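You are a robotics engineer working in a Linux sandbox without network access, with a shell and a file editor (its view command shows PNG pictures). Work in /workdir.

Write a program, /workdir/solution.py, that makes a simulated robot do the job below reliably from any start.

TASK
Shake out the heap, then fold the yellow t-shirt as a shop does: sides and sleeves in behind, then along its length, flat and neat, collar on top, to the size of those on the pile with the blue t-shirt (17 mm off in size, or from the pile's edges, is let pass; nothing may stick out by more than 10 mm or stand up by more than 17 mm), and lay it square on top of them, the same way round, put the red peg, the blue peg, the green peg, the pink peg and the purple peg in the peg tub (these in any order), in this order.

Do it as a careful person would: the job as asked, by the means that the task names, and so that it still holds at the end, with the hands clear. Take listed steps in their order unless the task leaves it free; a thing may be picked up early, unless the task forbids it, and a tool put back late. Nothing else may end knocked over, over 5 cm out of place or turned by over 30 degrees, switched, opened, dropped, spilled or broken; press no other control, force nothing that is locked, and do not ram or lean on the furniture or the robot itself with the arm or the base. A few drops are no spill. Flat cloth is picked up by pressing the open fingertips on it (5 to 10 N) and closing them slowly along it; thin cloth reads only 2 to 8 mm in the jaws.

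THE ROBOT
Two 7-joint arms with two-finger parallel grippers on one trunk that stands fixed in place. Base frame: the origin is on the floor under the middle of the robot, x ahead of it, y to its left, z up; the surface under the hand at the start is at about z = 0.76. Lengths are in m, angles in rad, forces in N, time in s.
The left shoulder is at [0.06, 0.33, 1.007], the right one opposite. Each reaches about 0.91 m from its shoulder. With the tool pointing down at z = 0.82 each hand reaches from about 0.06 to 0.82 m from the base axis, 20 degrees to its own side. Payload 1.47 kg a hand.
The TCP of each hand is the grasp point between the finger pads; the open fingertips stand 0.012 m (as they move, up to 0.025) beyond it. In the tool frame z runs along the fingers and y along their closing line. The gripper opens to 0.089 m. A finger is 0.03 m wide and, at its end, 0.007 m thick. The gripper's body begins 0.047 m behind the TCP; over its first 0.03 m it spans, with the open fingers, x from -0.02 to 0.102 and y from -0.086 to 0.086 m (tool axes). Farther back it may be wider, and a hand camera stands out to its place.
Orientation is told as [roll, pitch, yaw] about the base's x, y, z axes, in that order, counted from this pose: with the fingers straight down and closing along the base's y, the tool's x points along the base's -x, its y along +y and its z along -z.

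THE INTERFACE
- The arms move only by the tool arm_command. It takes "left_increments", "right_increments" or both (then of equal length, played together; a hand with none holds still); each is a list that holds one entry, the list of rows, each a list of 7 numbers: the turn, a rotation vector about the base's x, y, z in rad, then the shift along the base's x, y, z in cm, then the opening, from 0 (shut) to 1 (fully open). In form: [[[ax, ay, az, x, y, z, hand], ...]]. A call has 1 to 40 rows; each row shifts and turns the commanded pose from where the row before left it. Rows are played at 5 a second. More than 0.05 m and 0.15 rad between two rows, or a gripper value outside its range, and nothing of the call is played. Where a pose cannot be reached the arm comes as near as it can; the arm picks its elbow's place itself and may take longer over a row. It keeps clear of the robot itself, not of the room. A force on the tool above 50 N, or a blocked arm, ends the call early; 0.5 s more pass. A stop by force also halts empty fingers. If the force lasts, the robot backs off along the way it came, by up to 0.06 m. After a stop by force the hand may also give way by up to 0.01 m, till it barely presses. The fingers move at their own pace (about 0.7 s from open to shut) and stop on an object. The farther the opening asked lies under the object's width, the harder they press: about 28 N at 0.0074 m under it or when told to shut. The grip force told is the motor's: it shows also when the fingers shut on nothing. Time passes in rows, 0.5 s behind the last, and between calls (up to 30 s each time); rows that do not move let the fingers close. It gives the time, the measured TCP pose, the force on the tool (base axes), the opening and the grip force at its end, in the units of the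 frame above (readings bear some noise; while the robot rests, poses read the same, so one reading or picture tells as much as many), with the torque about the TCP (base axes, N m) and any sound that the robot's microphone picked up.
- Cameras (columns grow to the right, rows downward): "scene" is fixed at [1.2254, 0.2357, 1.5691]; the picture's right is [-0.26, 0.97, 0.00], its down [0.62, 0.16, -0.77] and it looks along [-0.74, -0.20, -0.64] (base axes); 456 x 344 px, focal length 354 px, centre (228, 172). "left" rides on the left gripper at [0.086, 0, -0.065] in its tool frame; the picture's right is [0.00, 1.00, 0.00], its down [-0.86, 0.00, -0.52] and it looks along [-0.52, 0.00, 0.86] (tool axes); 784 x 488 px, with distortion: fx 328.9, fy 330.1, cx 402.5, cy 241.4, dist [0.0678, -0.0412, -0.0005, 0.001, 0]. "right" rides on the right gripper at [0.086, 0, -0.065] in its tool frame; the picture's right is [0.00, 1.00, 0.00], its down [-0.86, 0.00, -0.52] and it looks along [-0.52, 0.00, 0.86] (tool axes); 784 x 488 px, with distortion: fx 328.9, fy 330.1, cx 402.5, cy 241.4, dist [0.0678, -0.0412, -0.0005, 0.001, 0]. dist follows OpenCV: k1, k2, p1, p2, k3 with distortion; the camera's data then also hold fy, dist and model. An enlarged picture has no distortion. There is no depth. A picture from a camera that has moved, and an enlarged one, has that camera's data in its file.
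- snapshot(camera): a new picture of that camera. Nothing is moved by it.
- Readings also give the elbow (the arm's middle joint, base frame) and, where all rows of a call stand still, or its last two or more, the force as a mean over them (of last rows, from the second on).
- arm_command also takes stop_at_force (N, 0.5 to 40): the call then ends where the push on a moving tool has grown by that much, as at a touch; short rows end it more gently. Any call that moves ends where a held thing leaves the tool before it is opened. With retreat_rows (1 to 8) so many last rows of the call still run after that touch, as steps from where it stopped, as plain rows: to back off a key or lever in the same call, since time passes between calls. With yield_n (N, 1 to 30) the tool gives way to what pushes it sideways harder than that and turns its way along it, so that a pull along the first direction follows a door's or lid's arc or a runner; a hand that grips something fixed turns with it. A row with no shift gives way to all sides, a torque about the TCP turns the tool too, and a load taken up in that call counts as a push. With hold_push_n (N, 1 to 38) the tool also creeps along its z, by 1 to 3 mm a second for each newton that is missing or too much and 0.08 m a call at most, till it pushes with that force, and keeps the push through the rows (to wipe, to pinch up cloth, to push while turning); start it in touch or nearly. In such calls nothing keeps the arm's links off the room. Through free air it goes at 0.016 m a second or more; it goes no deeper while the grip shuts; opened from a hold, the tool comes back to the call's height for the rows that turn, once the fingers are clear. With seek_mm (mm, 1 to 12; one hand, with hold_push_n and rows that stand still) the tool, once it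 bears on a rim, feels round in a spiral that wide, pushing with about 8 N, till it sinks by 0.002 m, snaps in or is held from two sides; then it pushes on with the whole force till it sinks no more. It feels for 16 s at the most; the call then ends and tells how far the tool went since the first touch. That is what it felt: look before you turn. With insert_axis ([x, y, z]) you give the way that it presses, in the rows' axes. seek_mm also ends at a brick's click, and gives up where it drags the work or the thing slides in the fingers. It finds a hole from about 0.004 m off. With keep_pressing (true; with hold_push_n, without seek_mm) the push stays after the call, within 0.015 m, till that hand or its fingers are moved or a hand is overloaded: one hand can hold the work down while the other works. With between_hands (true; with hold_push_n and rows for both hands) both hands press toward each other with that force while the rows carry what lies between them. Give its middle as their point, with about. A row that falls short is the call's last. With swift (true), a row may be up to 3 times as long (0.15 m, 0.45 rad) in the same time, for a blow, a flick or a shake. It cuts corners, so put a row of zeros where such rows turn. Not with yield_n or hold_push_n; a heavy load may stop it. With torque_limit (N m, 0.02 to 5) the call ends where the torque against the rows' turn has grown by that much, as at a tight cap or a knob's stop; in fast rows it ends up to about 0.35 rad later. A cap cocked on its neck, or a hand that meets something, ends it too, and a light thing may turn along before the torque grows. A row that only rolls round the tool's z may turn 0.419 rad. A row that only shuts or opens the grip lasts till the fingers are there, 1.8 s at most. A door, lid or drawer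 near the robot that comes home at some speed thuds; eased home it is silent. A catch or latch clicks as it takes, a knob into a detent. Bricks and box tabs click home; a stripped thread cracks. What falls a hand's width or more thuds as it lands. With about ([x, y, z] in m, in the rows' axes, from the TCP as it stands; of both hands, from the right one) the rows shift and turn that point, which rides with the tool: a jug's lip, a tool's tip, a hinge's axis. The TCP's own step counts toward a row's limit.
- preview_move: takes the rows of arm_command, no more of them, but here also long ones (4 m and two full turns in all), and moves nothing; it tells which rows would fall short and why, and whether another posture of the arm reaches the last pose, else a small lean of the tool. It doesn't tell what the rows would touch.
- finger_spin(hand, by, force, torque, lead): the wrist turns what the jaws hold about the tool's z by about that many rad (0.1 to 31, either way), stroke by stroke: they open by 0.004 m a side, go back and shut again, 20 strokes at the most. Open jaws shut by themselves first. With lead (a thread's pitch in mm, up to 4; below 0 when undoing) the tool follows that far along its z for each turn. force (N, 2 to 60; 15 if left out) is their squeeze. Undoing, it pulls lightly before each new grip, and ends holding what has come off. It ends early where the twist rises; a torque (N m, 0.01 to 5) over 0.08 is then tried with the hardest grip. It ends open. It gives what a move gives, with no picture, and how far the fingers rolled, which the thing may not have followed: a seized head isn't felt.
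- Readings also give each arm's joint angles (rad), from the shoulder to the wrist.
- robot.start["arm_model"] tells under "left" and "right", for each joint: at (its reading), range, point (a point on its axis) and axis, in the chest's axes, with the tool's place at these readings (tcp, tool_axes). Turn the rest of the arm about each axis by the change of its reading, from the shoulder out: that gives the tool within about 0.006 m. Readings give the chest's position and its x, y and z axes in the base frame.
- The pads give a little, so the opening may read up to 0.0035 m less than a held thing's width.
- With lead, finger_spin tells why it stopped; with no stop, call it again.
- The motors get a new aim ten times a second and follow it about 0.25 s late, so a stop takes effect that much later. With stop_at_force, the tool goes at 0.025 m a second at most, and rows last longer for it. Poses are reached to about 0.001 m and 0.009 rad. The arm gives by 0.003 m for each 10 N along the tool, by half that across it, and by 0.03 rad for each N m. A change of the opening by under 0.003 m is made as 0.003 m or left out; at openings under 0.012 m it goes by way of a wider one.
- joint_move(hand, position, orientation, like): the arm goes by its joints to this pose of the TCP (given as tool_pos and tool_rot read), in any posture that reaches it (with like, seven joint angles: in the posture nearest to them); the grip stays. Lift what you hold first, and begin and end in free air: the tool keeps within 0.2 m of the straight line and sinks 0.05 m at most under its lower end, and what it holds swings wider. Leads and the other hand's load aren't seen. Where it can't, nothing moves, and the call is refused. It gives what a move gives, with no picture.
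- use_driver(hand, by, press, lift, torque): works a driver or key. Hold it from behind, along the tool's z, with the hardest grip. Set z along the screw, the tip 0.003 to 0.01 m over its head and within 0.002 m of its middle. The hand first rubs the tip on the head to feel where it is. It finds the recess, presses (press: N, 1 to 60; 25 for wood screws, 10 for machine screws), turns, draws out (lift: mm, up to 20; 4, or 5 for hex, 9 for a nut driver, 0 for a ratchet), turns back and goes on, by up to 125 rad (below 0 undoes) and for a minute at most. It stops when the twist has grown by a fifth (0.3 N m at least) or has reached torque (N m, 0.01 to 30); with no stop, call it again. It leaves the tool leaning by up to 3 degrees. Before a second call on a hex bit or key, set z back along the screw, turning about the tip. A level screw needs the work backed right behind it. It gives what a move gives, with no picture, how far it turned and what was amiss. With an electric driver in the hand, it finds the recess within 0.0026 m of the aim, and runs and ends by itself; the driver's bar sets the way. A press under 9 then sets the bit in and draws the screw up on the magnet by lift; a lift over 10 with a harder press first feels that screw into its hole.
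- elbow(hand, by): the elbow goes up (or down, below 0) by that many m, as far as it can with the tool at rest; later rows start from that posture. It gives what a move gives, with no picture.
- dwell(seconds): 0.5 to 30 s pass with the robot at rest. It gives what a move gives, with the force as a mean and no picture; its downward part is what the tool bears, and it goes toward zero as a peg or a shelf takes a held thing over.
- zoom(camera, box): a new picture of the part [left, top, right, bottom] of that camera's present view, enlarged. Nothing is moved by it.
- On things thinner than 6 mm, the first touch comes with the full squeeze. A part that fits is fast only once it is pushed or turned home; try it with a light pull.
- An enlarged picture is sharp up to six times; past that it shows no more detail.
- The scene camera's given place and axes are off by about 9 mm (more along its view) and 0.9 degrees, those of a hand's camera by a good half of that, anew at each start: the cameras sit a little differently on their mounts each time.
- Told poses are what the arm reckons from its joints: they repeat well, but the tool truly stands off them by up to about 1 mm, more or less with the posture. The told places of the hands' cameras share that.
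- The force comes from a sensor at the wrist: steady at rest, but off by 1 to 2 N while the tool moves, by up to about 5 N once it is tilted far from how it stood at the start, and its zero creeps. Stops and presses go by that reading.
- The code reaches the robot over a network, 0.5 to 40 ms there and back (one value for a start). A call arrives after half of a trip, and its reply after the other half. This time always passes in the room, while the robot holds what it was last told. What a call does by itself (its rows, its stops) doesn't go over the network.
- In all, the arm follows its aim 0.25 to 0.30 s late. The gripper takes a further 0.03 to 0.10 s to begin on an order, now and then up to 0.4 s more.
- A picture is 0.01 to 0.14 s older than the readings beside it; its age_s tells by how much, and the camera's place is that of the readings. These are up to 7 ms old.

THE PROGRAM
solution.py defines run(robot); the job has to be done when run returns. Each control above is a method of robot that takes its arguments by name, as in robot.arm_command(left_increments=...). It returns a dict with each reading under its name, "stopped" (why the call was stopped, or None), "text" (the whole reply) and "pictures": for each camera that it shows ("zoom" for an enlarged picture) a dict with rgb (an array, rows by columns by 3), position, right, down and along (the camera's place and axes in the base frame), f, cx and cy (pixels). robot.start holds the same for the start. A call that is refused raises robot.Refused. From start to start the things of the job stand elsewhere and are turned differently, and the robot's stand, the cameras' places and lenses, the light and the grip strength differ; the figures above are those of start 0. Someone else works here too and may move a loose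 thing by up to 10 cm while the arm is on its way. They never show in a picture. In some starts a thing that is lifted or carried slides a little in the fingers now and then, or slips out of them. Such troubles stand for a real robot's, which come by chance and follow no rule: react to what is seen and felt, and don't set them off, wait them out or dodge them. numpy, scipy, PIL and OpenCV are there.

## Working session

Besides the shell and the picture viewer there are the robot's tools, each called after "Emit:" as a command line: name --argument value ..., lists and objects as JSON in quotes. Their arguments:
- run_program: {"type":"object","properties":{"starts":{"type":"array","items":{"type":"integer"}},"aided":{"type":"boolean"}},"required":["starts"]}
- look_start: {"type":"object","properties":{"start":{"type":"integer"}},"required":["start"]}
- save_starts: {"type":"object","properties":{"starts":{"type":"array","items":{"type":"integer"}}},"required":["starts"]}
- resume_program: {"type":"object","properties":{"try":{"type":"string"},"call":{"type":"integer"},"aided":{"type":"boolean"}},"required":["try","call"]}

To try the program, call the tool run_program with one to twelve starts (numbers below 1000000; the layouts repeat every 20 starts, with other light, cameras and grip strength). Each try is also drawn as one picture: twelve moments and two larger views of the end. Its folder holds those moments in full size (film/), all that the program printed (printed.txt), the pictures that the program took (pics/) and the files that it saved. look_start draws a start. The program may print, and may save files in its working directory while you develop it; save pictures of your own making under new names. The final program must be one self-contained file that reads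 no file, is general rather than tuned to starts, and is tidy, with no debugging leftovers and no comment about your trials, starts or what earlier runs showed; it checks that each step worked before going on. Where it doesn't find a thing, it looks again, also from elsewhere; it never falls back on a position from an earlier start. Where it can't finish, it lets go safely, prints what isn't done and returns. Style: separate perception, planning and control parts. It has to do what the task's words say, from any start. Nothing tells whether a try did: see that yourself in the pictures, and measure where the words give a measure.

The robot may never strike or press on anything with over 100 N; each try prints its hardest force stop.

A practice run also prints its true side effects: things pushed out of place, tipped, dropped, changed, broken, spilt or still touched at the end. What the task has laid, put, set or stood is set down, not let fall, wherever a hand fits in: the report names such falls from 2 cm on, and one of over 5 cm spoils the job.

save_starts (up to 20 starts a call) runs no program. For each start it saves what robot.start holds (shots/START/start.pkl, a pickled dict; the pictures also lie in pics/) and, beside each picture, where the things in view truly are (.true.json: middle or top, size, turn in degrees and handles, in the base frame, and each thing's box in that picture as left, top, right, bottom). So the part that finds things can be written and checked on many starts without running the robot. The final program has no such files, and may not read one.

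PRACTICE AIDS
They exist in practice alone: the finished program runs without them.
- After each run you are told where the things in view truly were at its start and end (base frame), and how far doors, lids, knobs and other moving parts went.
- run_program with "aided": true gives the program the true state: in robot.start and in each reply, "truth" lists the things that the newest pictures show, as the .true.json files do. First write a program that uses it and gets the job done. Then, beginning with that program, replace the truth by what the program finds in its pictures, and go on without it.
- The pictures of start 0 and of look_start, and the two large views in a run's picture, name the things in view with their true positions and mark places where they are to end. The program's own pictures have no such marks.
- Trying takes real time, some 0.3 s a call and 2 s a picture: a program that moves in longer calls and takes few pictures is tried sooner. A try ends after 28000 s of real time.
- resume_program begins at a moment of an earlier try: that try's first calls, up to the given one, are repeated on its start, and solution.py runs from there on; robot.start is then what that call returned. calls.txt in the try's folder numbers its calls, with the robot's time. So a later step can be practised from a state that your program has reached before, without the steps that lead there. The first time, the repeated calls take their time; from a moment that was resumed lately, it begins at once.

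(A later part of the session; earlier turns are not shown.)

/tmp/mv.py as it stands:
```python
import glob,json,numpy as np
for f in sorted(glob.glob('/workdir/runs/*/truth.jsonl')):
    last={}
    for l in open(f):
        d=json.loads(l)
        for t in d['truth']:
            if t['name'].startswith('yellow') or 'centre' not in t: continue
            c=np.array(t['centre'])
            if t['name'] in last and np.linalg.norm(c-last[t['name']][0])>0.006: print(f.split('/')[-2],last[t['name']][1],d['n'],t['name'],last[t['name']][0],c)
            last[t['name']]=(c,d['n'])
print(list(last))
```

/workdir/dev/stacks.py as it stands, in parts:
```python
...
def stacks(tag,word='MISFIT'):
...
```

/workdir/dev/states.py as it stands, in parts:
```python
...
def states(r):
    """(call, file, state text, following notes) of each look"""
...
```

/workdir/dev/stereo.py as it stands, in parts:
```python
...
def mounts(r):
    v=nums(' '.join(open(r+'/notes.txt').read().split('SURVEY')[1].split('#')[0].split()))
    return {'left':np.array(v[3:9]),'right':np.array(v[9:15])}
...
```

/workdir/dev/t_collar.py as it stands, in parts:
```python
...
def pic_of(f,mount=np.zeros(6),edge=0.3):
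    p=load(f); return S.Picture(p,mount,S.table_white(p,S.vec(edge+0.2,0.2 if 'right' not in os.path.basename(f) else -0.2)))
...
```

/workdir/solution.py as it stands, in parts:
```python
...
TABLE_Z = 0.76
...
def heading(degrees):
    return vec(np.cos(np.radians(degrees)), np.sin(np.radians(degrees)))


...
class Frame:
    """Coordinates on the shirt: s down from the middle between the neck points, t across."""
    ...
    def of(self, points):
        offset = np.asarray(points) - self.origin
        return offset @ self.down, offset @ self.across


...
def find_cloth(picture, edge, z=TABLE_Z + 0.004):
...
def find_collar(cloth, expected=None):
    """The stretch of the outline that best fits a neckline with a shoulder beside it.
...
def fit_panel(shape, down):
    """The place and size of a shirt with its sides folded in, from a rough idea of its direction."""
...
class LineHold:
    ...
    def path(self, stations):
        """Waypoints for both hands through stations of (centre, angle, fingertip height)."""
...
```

```bash
cd /workdir; python3 /tmp/mv.py | grep -v " lid " | grep -v "021_start15[13]" | cut -c1-200 | tail -40; ls runs/*/truth.jsonl | wc -l
```

```text
017_start127 201 206 green peg [ 0.688 -0.35   0.894] [ 0.689 -0.351  0.77 ]
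017_start127 208 214 pink peg [ 0.716 -0.1    0.774] [ 0.688 -0.351  0.896]
017_start127 214 219 pink peg [ 0.688 -0.351  0.896] [ 0.67  -0.352  0.772]
017_start127 221 227 purple peg [ 0.745 -0.207  0.774] [ 0.689 -0.351  0.896]
017_start127 227 232 purple peg [ 0.689 -0.351  0.896] [ 0.7   -0.351  0.782]
017_start128 197 203 red peg [ 0.641 -0.219  0.774] [ 0.714 -0.38   0.894]
017_start128 203 208 red peg [ 0.714 -0.38   0.894] [ 0.69  -0.383  0.77 ]
017_start128 210 216 blue peg [ 0.669 -0.111  0.774] [ 0.714 -0.381  0.894]
017_start128 216 221 blue peg [ 0.714 -0.381  0.894] [ 0.74  -0.379  0.77 ]
017_start128 223 229 green peg [ 0.692 -0.219  0.774] [ 0.715 -0.381  0.894]
017_start128 229 234 green peg [ 0.715 -0.381  0.894] [ 0.715 -0.38   0.77 ]
017_start128 236 242 pink peg [ 0.719 -0.112  0.774] [ 0.716 -0.378  0.895]
017_start128 242 247 pink peg [ 0.716 -0.378  0.895] [ 0.697 -0.382  0.772]
017_start128 249 255 purple peg [ 0.742 -0.22   0.774] [ 0.714 -0.381  0.894]
017_start128 255 260 purple peg [ 0.714 -0.381  0.894] [ 0.73  -0.379  0.78 ]
017_start129 95 99 folded blue t-shirt [ 0.446 -0.219  0.791] [ 0.449 -0.267  0.791]
017_start129 95 99 folded white t-shirt [ 0.456 -0.219  0.77 ] [ 0.468 -0.263  0.77 ]
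017_start134 151 160 folded blue t-shirt [ 0.338 -0.227  0.791] [ 0.33  -0.227  0.791]
017_start134 151 160 folded white t-shirt [ 0.349 -0.222  0.77 ] [ 0.342 -0.221  0.77 ]
017_start134 174 185 folded blue t-shirt [ 0.33  -0.227  0.791] [ 0.33  -0.234  0.791]
017_start134 174 185 folded white t-shirt [ 0.342 -0.221  0.77 ] [ 0.34  -0.231  0.77 ]
017_start134 194 213 folded blue t-shirt [ 0.33  -0.234  0.791] [ 0.318 -0.267  0.791]
017_start134 194 213 folded white t-shirt [ 0.34  -0.231  0.77 ] [ 0.33  -0.263  0.77 ]
018_start142 52 61 red peg [ 0.628 -0.219  0.774] [ 0.634 -0.204  0.774]
018_start142 52 61 blue peg [ 0.653 -0.111  0.774] [ 0.663 -0.097  0.774]
018_start142 52 61 green peg [ 0.678 -0.219  0.774] [ 0.684 -0.205  0.774]
018_start142 52 61 pink peg [ 0.703 -0.111  0.774] [ 0.713 -0.098  0.774]
018_start142 52 61 purple peg [ 0.728 -0.219  0.774] [ 0.734 -0.207  0.774]
018_start142 102 111 red peg [ 0.634 -0.204  0.774] [ 0.643 -0.189  0.774]
018_start142 102 111 blue peg [ 0.663 -0.097  0.774] [ 0.676 -0.083  0.774]
018_start142 102 111 green peg [ 0.684 -0.205  0.774] [ 0.693 -0.193  0.774]
018_start142 102 111 pink peg [ 0.713 -0.098  0.774] [ 0.725 -0.086  0.774]
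018_start142 102 111 purple peg [ 0.734 -0.207  0.774] [ 0.743 -0.196  0.774]
018_start142 33 120 little wooden board [ 0.678 -0.165  0.764] [ 0.697 -0.139  0.764]
018_start142 131 136 red peg [ 0.643 -0.189  0.774] [ 0.65  -0.179  0.774]
018_start142 131 136 blue peg [ 0.676 -0.083  0.774] [ 0.685 -0.074  0.774]
018_start142 131 136 green peg [ 0.693 -0.193  0.774] [ 0.7   -0.184  0.774]
018_start142 131 136 pink peg [ 0.725 -0.086  0.774] [ 0.735 -0.079  0.774]
018_start142 131 136 purple peg [ 0.743 -0.196  0.774] [ 0.749 -0.189  0.774]
['red peg', 'blue peg', 'green peg', 'pink peg', 'purple peg', 'folded blue t-shirt', 'folded white t-shirt', 'lid', 'orange flask', 'peg tub', 'little wooden board']
46
```

```bash
cd /workdir; python3 /tmp/mv.py | grep -v " lid " | grep -v " peg \[" | cut -c1-200; grep -n "STATE\|TAKE\|PILE\|MISFIT\|TROUBLE\|STOP" runs/017_start129/notes.txt | cut -c1-200 | head -30; awk '$1>="#92" && $1<="#99"' runs/017_start129/notes.txt | grep "^#9[2-9] " | cut -c1-220
```

```text
017_start123 101 112 folded blue t-shirt [ 0.455 -0.226  0.791] [ 0.475 -0.255  0.791]
017_start123 101 112 folded white t-shirt [ 0.465 -0.222  0.77 ] [ 0.488 -0.256  0.77 ]
017_start124 81 92 folded blue t-shirt [ 0.442 -0.203  0.791] [ 0.43  -0.203  0.791]
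017_start124 81 92 folded white t-shirt [ 0.453 -0.197  0.77 ] [ 0.442 -0.197  0.77 ]
017_start124 97 105 folded blue t-shirt [ 0.43  -0.203  0.791] [ 0.449 -0.198  0.791]
017_start124 97 105 folded white t-shirt [ 0.442 -0.197  0.77 ] [ 0.461 -0.19   0.77 ]
017_start124 105 116 folded blue t-shirt [ 0.449 -0.198  0.791] [ 0.453 -0.204  0.791]
017_start124 105 116 folded white t-shirt [ 0.461 -0.19   0.77 ] [ 0.463 -0.2    0.77 ]
017_start124 125 138 folded blue t-shirt [ 0.453 -0.204  0.791] [ 0.474 -0.227  0.791]
017_start124 125 138 folded white t-shirt [ 0.463 -0.2    0.77 ] [ 0.481 -0.212  0.77 ]
017_start129 95 99 folded blue t-shirt [ 0.446 -0.219  0.791] [ 0.449 -0.267  0.791]
017_start129 95 99 folded white t-shirt [ 0.456 -0.219  0.77 ] [ 0.468 -0.263  0.77 ]
017_start134 151 160 folded blue t-shirt [ 0.338 -0.227  0.791] [ 0.33  -0.227  0.791]
017_start134 151 160 folded white t-shirt [ 0.349 -0.222  0.77 ] [ 0.342 -0.221  0.77 ]
017_start134 174 185 folded blue t-shirt [ 0.33  -0.227  0.791] [ 0.33  -0.234  0.791]
017_start134 174 185 folded white t-shirt [ 0.342 -0.221  0.77 ] [ 0.34  -0.231  0.77 ]
017_start134 194 213 folded blue t-shirt [ 0.33  -0.234  0.791] [ 0.318 -0.267  0.791]
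017_start134 194 213 folded white t-shirt [ 0.34  -0.231  0.77 ] [ 0.33  -0.263  0.77 ]
018_start142 33 120 little wooden board [ 0.678 -0.165  0.764] [ 0.697 -0.139  0.764]
021_start151 90 137 little wooden board [ 0.689 -0.156  0.764] [ 0.697 -0.145  0.764]
021_start153 129 148 little wooden board [ 0.678 -0.165  0.764] [ 0.688 -0.149  0.764]
021_start153 167 187 little wooden board [ 0.688 -0.149  0.764] [ 0.7   -0.132  0.764]
['red peg', 'blue peg', 'green peg', 'pink peg', 'purple peg', 'folded blue t-shirt', 'folded white t-shirt', 'lid', 'orange flask', 'peg tub', 'little wooden board']
30:#25 [27s r61] STATE 0 area 0.0297 neck 0.0026 0.029 up False []
53:#44 [74s r427] STATE 0 area 0.0895 neck 0.0017 0.0512 up False [(-1, False, 0.007)]
56:#46 [90s r536] TAKE side [0.4541 0.2776] [0.6992 0.0108] span 0.3622 gaps 0.0044 0.006
66:#54 [109s r701] STATE 0 area 0.1065 neck 0.0017 0.0503 up True [(-1, np.True_, 0.0019)]
69:#56 [117s r744] TAKE first fold [0.5346 0.3556] [0.5551 0.0074] span 0.3488 gaps 0.0044 0.0036
76:#62 [132s r863] STATE 1 area 0.1023 neck 0.0016 0.0514 up True [(1, np.True_, 0.0009)]
80:#64 [140s r906] TAKE first fold [0.5901 0.3468] [4.841e-01 1.000e-04] span 0.3626 gaps 0.004 0.0044
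87:#70 [155s r1021] STATE 1 area 0.1118 neck 0.0012 0.0548 up True [(-1, np.True_, 0.0011)]
91:#72 [163s r1055] TAKE second fold [0.4862 0.3638] [0.4112 0.0135] span 0.3582 gaps 0.0048 0.0048
97:#77 [175s r1122] STATE 2 area 0.0701 neck 0.0015 0.0518 up True []
103:#81 [179s r1128] PILE [ 0.4452 -0.2181] -3.2259 0.2184 0.1798 0.8116
106:#83 [191s r1225] TAKE stack [0.4719 0.197 ] [0.5945 0.1725] span 0.125 gaps 0.0068 0.0072
114:#90 [210s r1422] MISFIT [-0.0012  0.0022  0.023   0.0193]
116:#92 [216s r1432]    STOP stopped in row 27 (left hand): the force on the tool passed its limit at 50 N (the readings are from after the stop); the commanded pose is now the measured one
117:#92 [216s r1432] TROUBLE stopped in row 27 (left hand): the force on the tool passed its limit at 50 N (the readings are from after the stop); the commanded pose is now the measured one
121:#95 [223s r1443] STATE 0 area 0.0546 neck 0.0011 0.0614 up False []
123:#96 [227s r1586]    STOP stopped in row 13 (left hand): the force on the tool passed its limit at 50 N (the readings are from after the stop) (hand on the other arm); the commanded pose is now the
124:#96 [227s r1586] TROUBLE stopped in row 13 (left hand): the force on the tool passed its limit at 50 N (the readings are from after the stop) (hand on the other arm); the commanded pose is now the
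128:#99 [237s r1679] STATE 0 area 0.056 neck 0.0039 0.0499 up False []
140:#105 [247s r1695] TROUBLE the left hand fell short of its goal
144:#108 [251s r1704] STATE 0 area 0.0556 neck 0.0033 0.0545 up False []
167:#127 [303s r2191] STATE 0 area 0.0403 neck 0.0022 0.0209 up False []
190:#146 [357s r2614] STATE 0 area 0.058 neck 0.0035 0.056 up False []
213:#165 [404s r2912] STATE 0 area 0.1008 neck 0.0011 0.0541 up True []
238:#185 [452s r3226] STATE 0 area 0.0995 neck 0.0012 0.0552 up True []
267:#208 [509s r3511] STATE 0 area 0.097 neck 0.0016 0.038 up False []
270:#210 [524s r3602] TAKE hem [0.4217 0.3226] [0.4228 0.0676] span 0.2551 gaps 0.0036 0.0048
282:#220 [552s r3710] STATE 0 area 0.1291 neck 0.0012 0.0515 up True [(1, False, 0.0015)]
285:#222 [566s r3761] TAKE hem [0.7346 0.3004] [0.7465 0.0519] span 0.2488 gaps 0.0068 0.0044
296:#231 [590s r3860] STATE 0 area 0.1288 neck 0.0011 0.0546 up True [(1, False, 0.0012)]
#92 [216s r1432]    . arm l [444  23 827] g88.8 F[0.1, 0.4, -2.3] q[ 1.9 -1.8 -2.   2.4 -0.4  0.3 -1.7] r [ 385 -219 1020] g88.8 F[-0.8, 0.3, -0.2] q[ 0.2 -0.9  0.2  2.8 -0.   0.7  0.4]
#92 [216s r1432]    STOP stopped in row 27 (left hand): the force on the tool passed its limit at 50 N (the readings are from after the stop); the commanded pose is now the measured one
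#92 [216s r1432] TROUBLE stopped in row 27 (left hand): the force on the tool passed its limit at 50 N (the readings are from after the stop); the commanded pose is now the measured one
#93 [217s r1434]    . arm l [444  23 827] g88.8 F[0.8, 0.1, -0.1] q[ 1.9 -1.8 -2.   2.4 -0.4  0.3 -1.7] r [ 385 -219 1020] g88.8 F[-0.9, 0.4, 0.0] q[ 0.2 -0.9  0.2  2.8 -0.   0.7  0.4]
#94 [223s r1441]    . arm l [ 401  182 1161] g88.8 F[-0.2, 0.3, 0.1] q[ 0.6 -0.7 -0.1  2.3 -0.4  1.1  0.7] r [ 401 -222 1160] g88.8 F[-0.7, 0.5, 0.0] q[ 0.2 -0.8  0.2  2.3 -0.   1.1  0.3]
#95 [223s r1443]    T left {'centre': [0.437, -0.213, 0.813], 'corners': [[0.336, -0.284, 0.82], [0.51, -0.334, 0.814], [0.542, -0.115, 0.785], [0.341, -0.129, 0.828]], 'top_z': 0.837, 'own_corners': [[0.551, -0.129, 0.8
#95 [223s r1443] STATE 0 area 0.0546 neck 0.0011 0.0614 up False []
#96 [227s r1586]    . arm l [ 534 -136  805] g40.0 F[1.2, 2.2, -1.6] q[ 0.7  0.8  0.1  1.4 -0.1  0.9  0.9] r [ 379 -165  815] g42.0 F[-3.6, -1.0, 1.4] q[ 0.2 -0.1  0.2  2.7  0.2  0.5  0.2]
#96 [227s r1586]    STOP stopped in row 13 (left hand): the force on the tool passed its limit at 50 N (the readings are from after the stop) (hand on the other arm); the commanded pose is now the measured one
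#96 [227s r1586] TROUBLE stopped in row 13 (left hand): the force on the tool passed its limit at 50 N (the readings are from after the stop) (hand on the other arm); the commanded pose is now the measured one
#97 [233s r1665]    . arm l [ 536 -136  809] g50.4 F[-0.1, 0.5, -0.1] q[ 0.7  0.8  0.1  1.3 -0.1  0.9  0.9] r [ 380 -164  817] g51.6 F[-0.1, 1.4, 2.4] q[ 0.2 -0.1  0.2  2.7  0.2  0.5  0.2]
#98 [237s r1677]    . arm l [ 401  182 1160] g88.8 F[-0.7, 1.2, -0.1] q[ 0.6 -0.7  0.   2.3 -0.3  1.1  0.6] r [ 403 -220 1159] g88.8 F[-1.2, 0.0, 0.2] q[ 0.1 -0.8  0.2  2.3 -0.   1.1  0.3]
#99 [237s r1678]    T left {'centre': [0.431, -0.21, 0.802], 'corners': [[0.319, -0.272, 0.816], [0.508, -0.336, 0.809], [0.537, -0.119, 0.771], [0.343, -0.12, 0.766]], 'top_z': 0.835, 'own_corners': [[0.548, -0.145, 0.7
#99 [237s r1679] STATE 0 area 0.056 neck 0.0039 0.0499 up False []
#99 [237s r1680] HANG [ 0.5411 -0.1964]
```

```bash
cd /workdir; for r in runs/021_*; do grep -H "  strip\|MISFIT\|  half" $r/notes.txt | cut -c15-200 | sed 's/notes.txt://; s/\[[0-9]*s r[0-9]*\]//'; done
```

```text
148/#80     half True 0.0011 length 0.4396 folds [0.0848 0.0879] want [0.0855 0.0855] waver 0.0018
148/#87     strip 0.4418 0.1695 [0.1598 0.1591 0.1658] [0.1711 0.1711] 0.0029 0.0011
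148/#114  MISFIT [0.0038 0.0103 0.0011 0.0086]
148/#187     half False 0.0072 length 0.3735 folds [0.0743 0.0349] want [0.0855 0.0855] waver 0.0054
149/#62     half True 0.0011 length 0.4316 folds [0.0791 0.0911] want [0.0848 0.0848] waver 0.0026
149/#69     strip 0.4443 0.1869 [0.1741 0.1671 0.1749] [0.1697 0.1697] 0.0122 -0.0046
149/#97     half True 0.0012 length 0.4327 folds [0.0851 0.0853] want [0.0848 0.0848] waver 0.0071
149/#104     strip 0.4406 0.1802 [0.1684 0.1701 0.1722] [0.1697 0.1697] 0.0063 -0.0014
149/#131  MISFIT [0.0019 0.0078 0.0107 0.0109]
149/#202     half True 0.0015 length 0.4275 folds [0.0948 0.0799] want [0.0888 0.0848] waver 0.0062
149/#209     strip 0.4359 0.1807 [0.1758 0.1664 0.168 ] [0.1777 0.1697] 0.0054 0.0037
149/#239  MISFIT [0.0033 0.0094 0.0113 0.0164]
150/#64     half True 0.0009 length 0.4209 folds [0.0871 0.0741] want [0.0885 0.0765] waver 0.0023
150/#71     strip 0.4352 0.1675 [0.1627 0.1571 0.1513] [0.177 0.153] 0.0026 -0.001
150/#97  MISFIT [ 0.009   0.0092  0.001  -0.0041]
150/#157     half True 0.0019 length 0.428 folds [0.0939 0.0835] want [0.0885 0.0765] waver 0.0022
150/#164     strip 0.4349 0.1642 [0.1581 0.1512 0.146 ] [0.177 0.153] 0.0031 -0.0031
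150/#205     half True 0.0009 length 0.4353 folds [0.1031 0.0812] want [0.0885 0.0765] waver 0.0023
150/#213     half True 0.0014 length 0.4324 folds [0.0959 0.0824] want [0.0885 0.0765] waver 0.0024
150/#220     strip 0.4436 0.1739 [0.1675 0.1551 0.1462] [0.177 0.153] 0.0037 -0.0007
150/#249  MISFIT [0.0099 0.007  0.017  0.0123]
151/#228     half True 0.0017 length 0.4333 folds [0.0961 0.0729] want [0.0889 0.0769] waver 0.0107
152/#82     half True 0.0005 length 0.4384 folds [0.0893 0.0883] want [0.0847 0.0767] waver 0.0057
152/#89     strip 0.4439 0.1635 [0.1503 0.1496 0.1393] [0.1693 0.1533] 0.0084 0.0062
152/#117     half True 0.0008 length 0.4344 folds [0.0796 0.0728] want [0.0847 0.0767] waver 0.0029
152/#124     strip 0.4404 0.1592 [0.1536 0.1567 0.151 ] [0.1693 0.1533] 0.0036 -0.0056
152/#149  MISFIT [ 0.0077  0.0134  0.0126 -0.002 ]
153/#62     half True 0.0009 length 0.4351 folds [0.0836 0.081 ] want [0.0851 0.0771] waver 0.0019
153/#69     strip 0.4453 0.1679 [0.1648 0.159  0.1593] [0.1701 0.1541] 0.0033 -0.0032
153/#99  MISFIT [ 0.0068  0.0038 -0.0024  0.0078]
155/#104     half True 0.0019 length 0.4248 folds [0.0831 0.0785] want [0.085 0.085] waver 0.0032
155/#112     strip 0.4394 0.1757 [0.1652 0.168  0.1711] [0.1701 0.1701] 0.0036 -0.0015
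155/#177     half True 0.0019 length 0.4289 folds [0.0888 0.0897] want [0.085 0.085] waver 0.0024
155/#184     strip 0.4364 0.1733 [0.1637 0.1591 0.1698] [0.1701 0.1701] 0.0044 -0.0024
155/#214  MISFIT [0.0039 0.01   0.0052 0.0139]
156/#190     half False 0.0032 length 0.4328 folds [0.0966 0.0982] want [0.085 0.085] waver 0.0043
156/#208     half True 0.0011 length 0.4376 folds [0.0922 0.0931] want [0.085 0.085] waver 0.0029
156/#215     strip 0.4411 0.1692 [0.1633 0.16   0.1579] [0.17 0.17] 0.0032 -0.0017
156/#242  MISFIT [0.0014 0.0132 0.0028 0.0128]
157/#62     half True 0.0013 length 0.4255 folds [0.091  0.0792] want [0.0851 0.0851] waver 0.0056
157/#69     strip 0.4358 0.1872 [0.1571 0.1634 0.1779] [0.1703 0.1703] 0.0058 0.0036
157/#102  MISFIT [0.009  0.0135 0.0157 0.0068]
157/#160     half True 0.0013 length 0.4246 folds [0.0883 0.0853] want [0.0891 0.0771] waver 0.0016
157/#167     strip 0.4324 0.1694 [0.1631 0.1496 0.1368] [0.1783 0.1543] 0.0036 0.0046
157/#205     half True 0.0008 length 0.427 folds [0.1018 0.0777] want [0.0891 0.0771] waver 0.0042
157/#212     strip 0.4299 0.1612 [0.1543 0.1558 0.1448] [0.1783 0.1543] 0.0044 -0.0102
158/#95     half True 0.0027 length 0.3982 folds [0.0743 0.0603] want [0.0858 0.0858] waver 0.0119
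158/#103     half True 0.0011 length 0.4226 folds [0.0885 0.0825] want [0.0858 0.0858] waver 0.0019
158/#110     strip 0.4348 0.174 [0.1619 0.1629 0.1693] [0.1715 0.1715] 0.0043 0.0047
158/#141  MISFIT [0.0095 0.0073 0.0007 0.016 ]
158/#209     half True 0.001 length 0.4305 folds [0.1082 0.0823] want [0.0898 0.0858] waver 0.0024
158/#217     half True 0.0015 length 0.4301 folds [0.0972 0.0887] want [0.0898 0.0858] waver 0.0014
158/#224     strip 0.4373 0.1685 [0.1601 0.1626 0.1651] [0.1795 0.1715] 0.0027 -0.0084
158/#251  MISFIT [0.0102 0.0064 0.007  0.0045]
```

```bash
cd /workdir; cat dev/states.py | head -30; cat > /tmp/sw.py <<'E'
import sys; sys.path.insert(0,'/workdir')
from dev.stacks import *
from solution import *
np.set_printoptions(precision=0,suppress=True,linewidth=200)
for s in stacks('021'):
    r=s['r']; st=[x for x in states(r) if x[0]<s['n']][-1]
    c=find_cloth(pic_of(st[1],mounts(r)['left']),0.3,TABLE_Z+0.01); col=find_collar(c); strip=fit_panel(c,c.centre-col.frame.origin)
    a,t=strip.frame.of(c.outline)
    w=[np.ptp(t[(a>lo)&(a<hi)]) for lo,hi in ((0,0.09),(0.09,0.16),(0.16,0.24),(0,0.24),(0.24,0.5))]
    f=Frame(s['centre']+heading(s['angle'])*s['length']/2,-heading(s['angle']))
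    h=find_cloth(s['ps'][-1],0.3,s['top']+0.018); a,t=f.of(h.outline)
    W=[np.ptp(t[(a>lo)&(a<hi)]) for lo,hi in ((-0.1,0.09),(0.09,0.16),(0.16,0.2),(0.2,0.3))]
    print(r[-3:],s['n'],np.array(w)*1e3,'->',np.array(W)*1e3,round(s['width']*1e3),s['var'][1:30])
E
python3 /tmp/sw.py
```

```text
import sys; sys.path.insert(0,'/workdir')
from dev.idx import *
from dev.t_collar import *
def states(r):
    """(call, file, state text, following notes) of each look"""
    txt=[l for l in open(r+'/notes.txt') if '   . ' not in l and '   T ' not in l]
    out=[]
    for l in txt:
        m=re.match(r'#(\d+) \[[^\]]*\] +(.*)',l)
        if not m: continue
        if m.group(2).startswith('STATE'): out.append([int(m.group(1)),at(r,int(m.group(1))),m.group(2),[]])
        elif out: out[-1][3].append(m.group(2))
    return out
def edge_of(r): return float(marks(r,'SURVEY')[0][1].split()[1])
def kind(s):
    for l in s[3]:
        if l.startswith('HANG'): return 'shake'
        if l.startswith('TAKE'): return l.split()[1]
    return '-'
def nums(l): return [float(x) for x in re.findall(r'-?\d+\.\d*(?:e-?\d+)?',l)]
def thumb(r,s,k=0.42,y=(-0.12,0.56)):
    e=edge_of(r); c=cloth_of(s[1],e); im=draw(c); ex=''
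    for l in s[3]:
        if l.startswith('HANG'): cv2.circle(im,px(c,nums(l)[:2]),9,(255,0,0),3)
        if l.startswith('TAKE'):
            v=nums(l); cv2.circle(im,px(c,v[:2]),9,(255,0,0),3); cv2.circle(im,px(c,v[2:4]),9,(0,0,255),3)
        if l.startswith('length'): ex=' L%d'%(nums(l)[0]*1000)
    return fin(c,im,f"{r[-3:]}#{s[0]} {kind(s)}{ex}",k,y)
if __name__=='__main__':
    tag=sys.argv[1]; ims=[]; N=int(sys.argv[2])
148 114 [162. 160. 160. 162. 169.] -> [198. 195. 177. 172.] 190 'inset': 0.027, 'pitch': 0, '
149 131 [170. 170. 171. 174. 179.] -> [206. 205. 187. 181.] 187 'inset': 0.027, 'pitch': 0, '
149 239 [178. 175. 171. 180. 171.] -> [212. 210. 190. 183.] 188 'inset': 0.027, 'pitch': 25, 
150 97 [166. 163. 160. 167. 158.] -> [182. 175. 164. 162.] 187 'inset': 0.036, 'pitch': 0, '
150 249 [173. 165. 160. 173. 156.] -> [215. 202. 172. 163.] 188 'inset': 0.027, 'pitch': 25, 
152 149 [154. 157. 158. 158. 158.] -> [196. 188. 166. 155.] 187 'inset': 0.036, 'pitch': 0, '
153 99 [167. 165. 161. 167. 163.] -> [191. 188. 172. 166.] 188 'inset': 0.027, 'pitch': 25, 
155 214 [168. 163. 160. 168. 172.] -> [206. 197. 176. 169.] 189 'inset': 0.027, 'pitch': 25, 
156 242 [167. 164. 162. 168. 163.] -> [200. 198. 177. 168.] 187 'inset': 0.036, 'pitch': 0, '
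157 102 [161. 160. 165. 166. 186.] -> [209. 203. 189. 183.] 188 'inset': 0.027, 'pitch': 25, 
158 141 [165. 162. 163. 166. 173.] -> [204. 196. 178. 170.] 189 'inset': 0.036, 'pitch': 25, 
158 251 [165. 160. 163. 165. 167.] -> [198. 194. 178. 170.] 189 'inset': 0.036, 'pitch': 0, '
```

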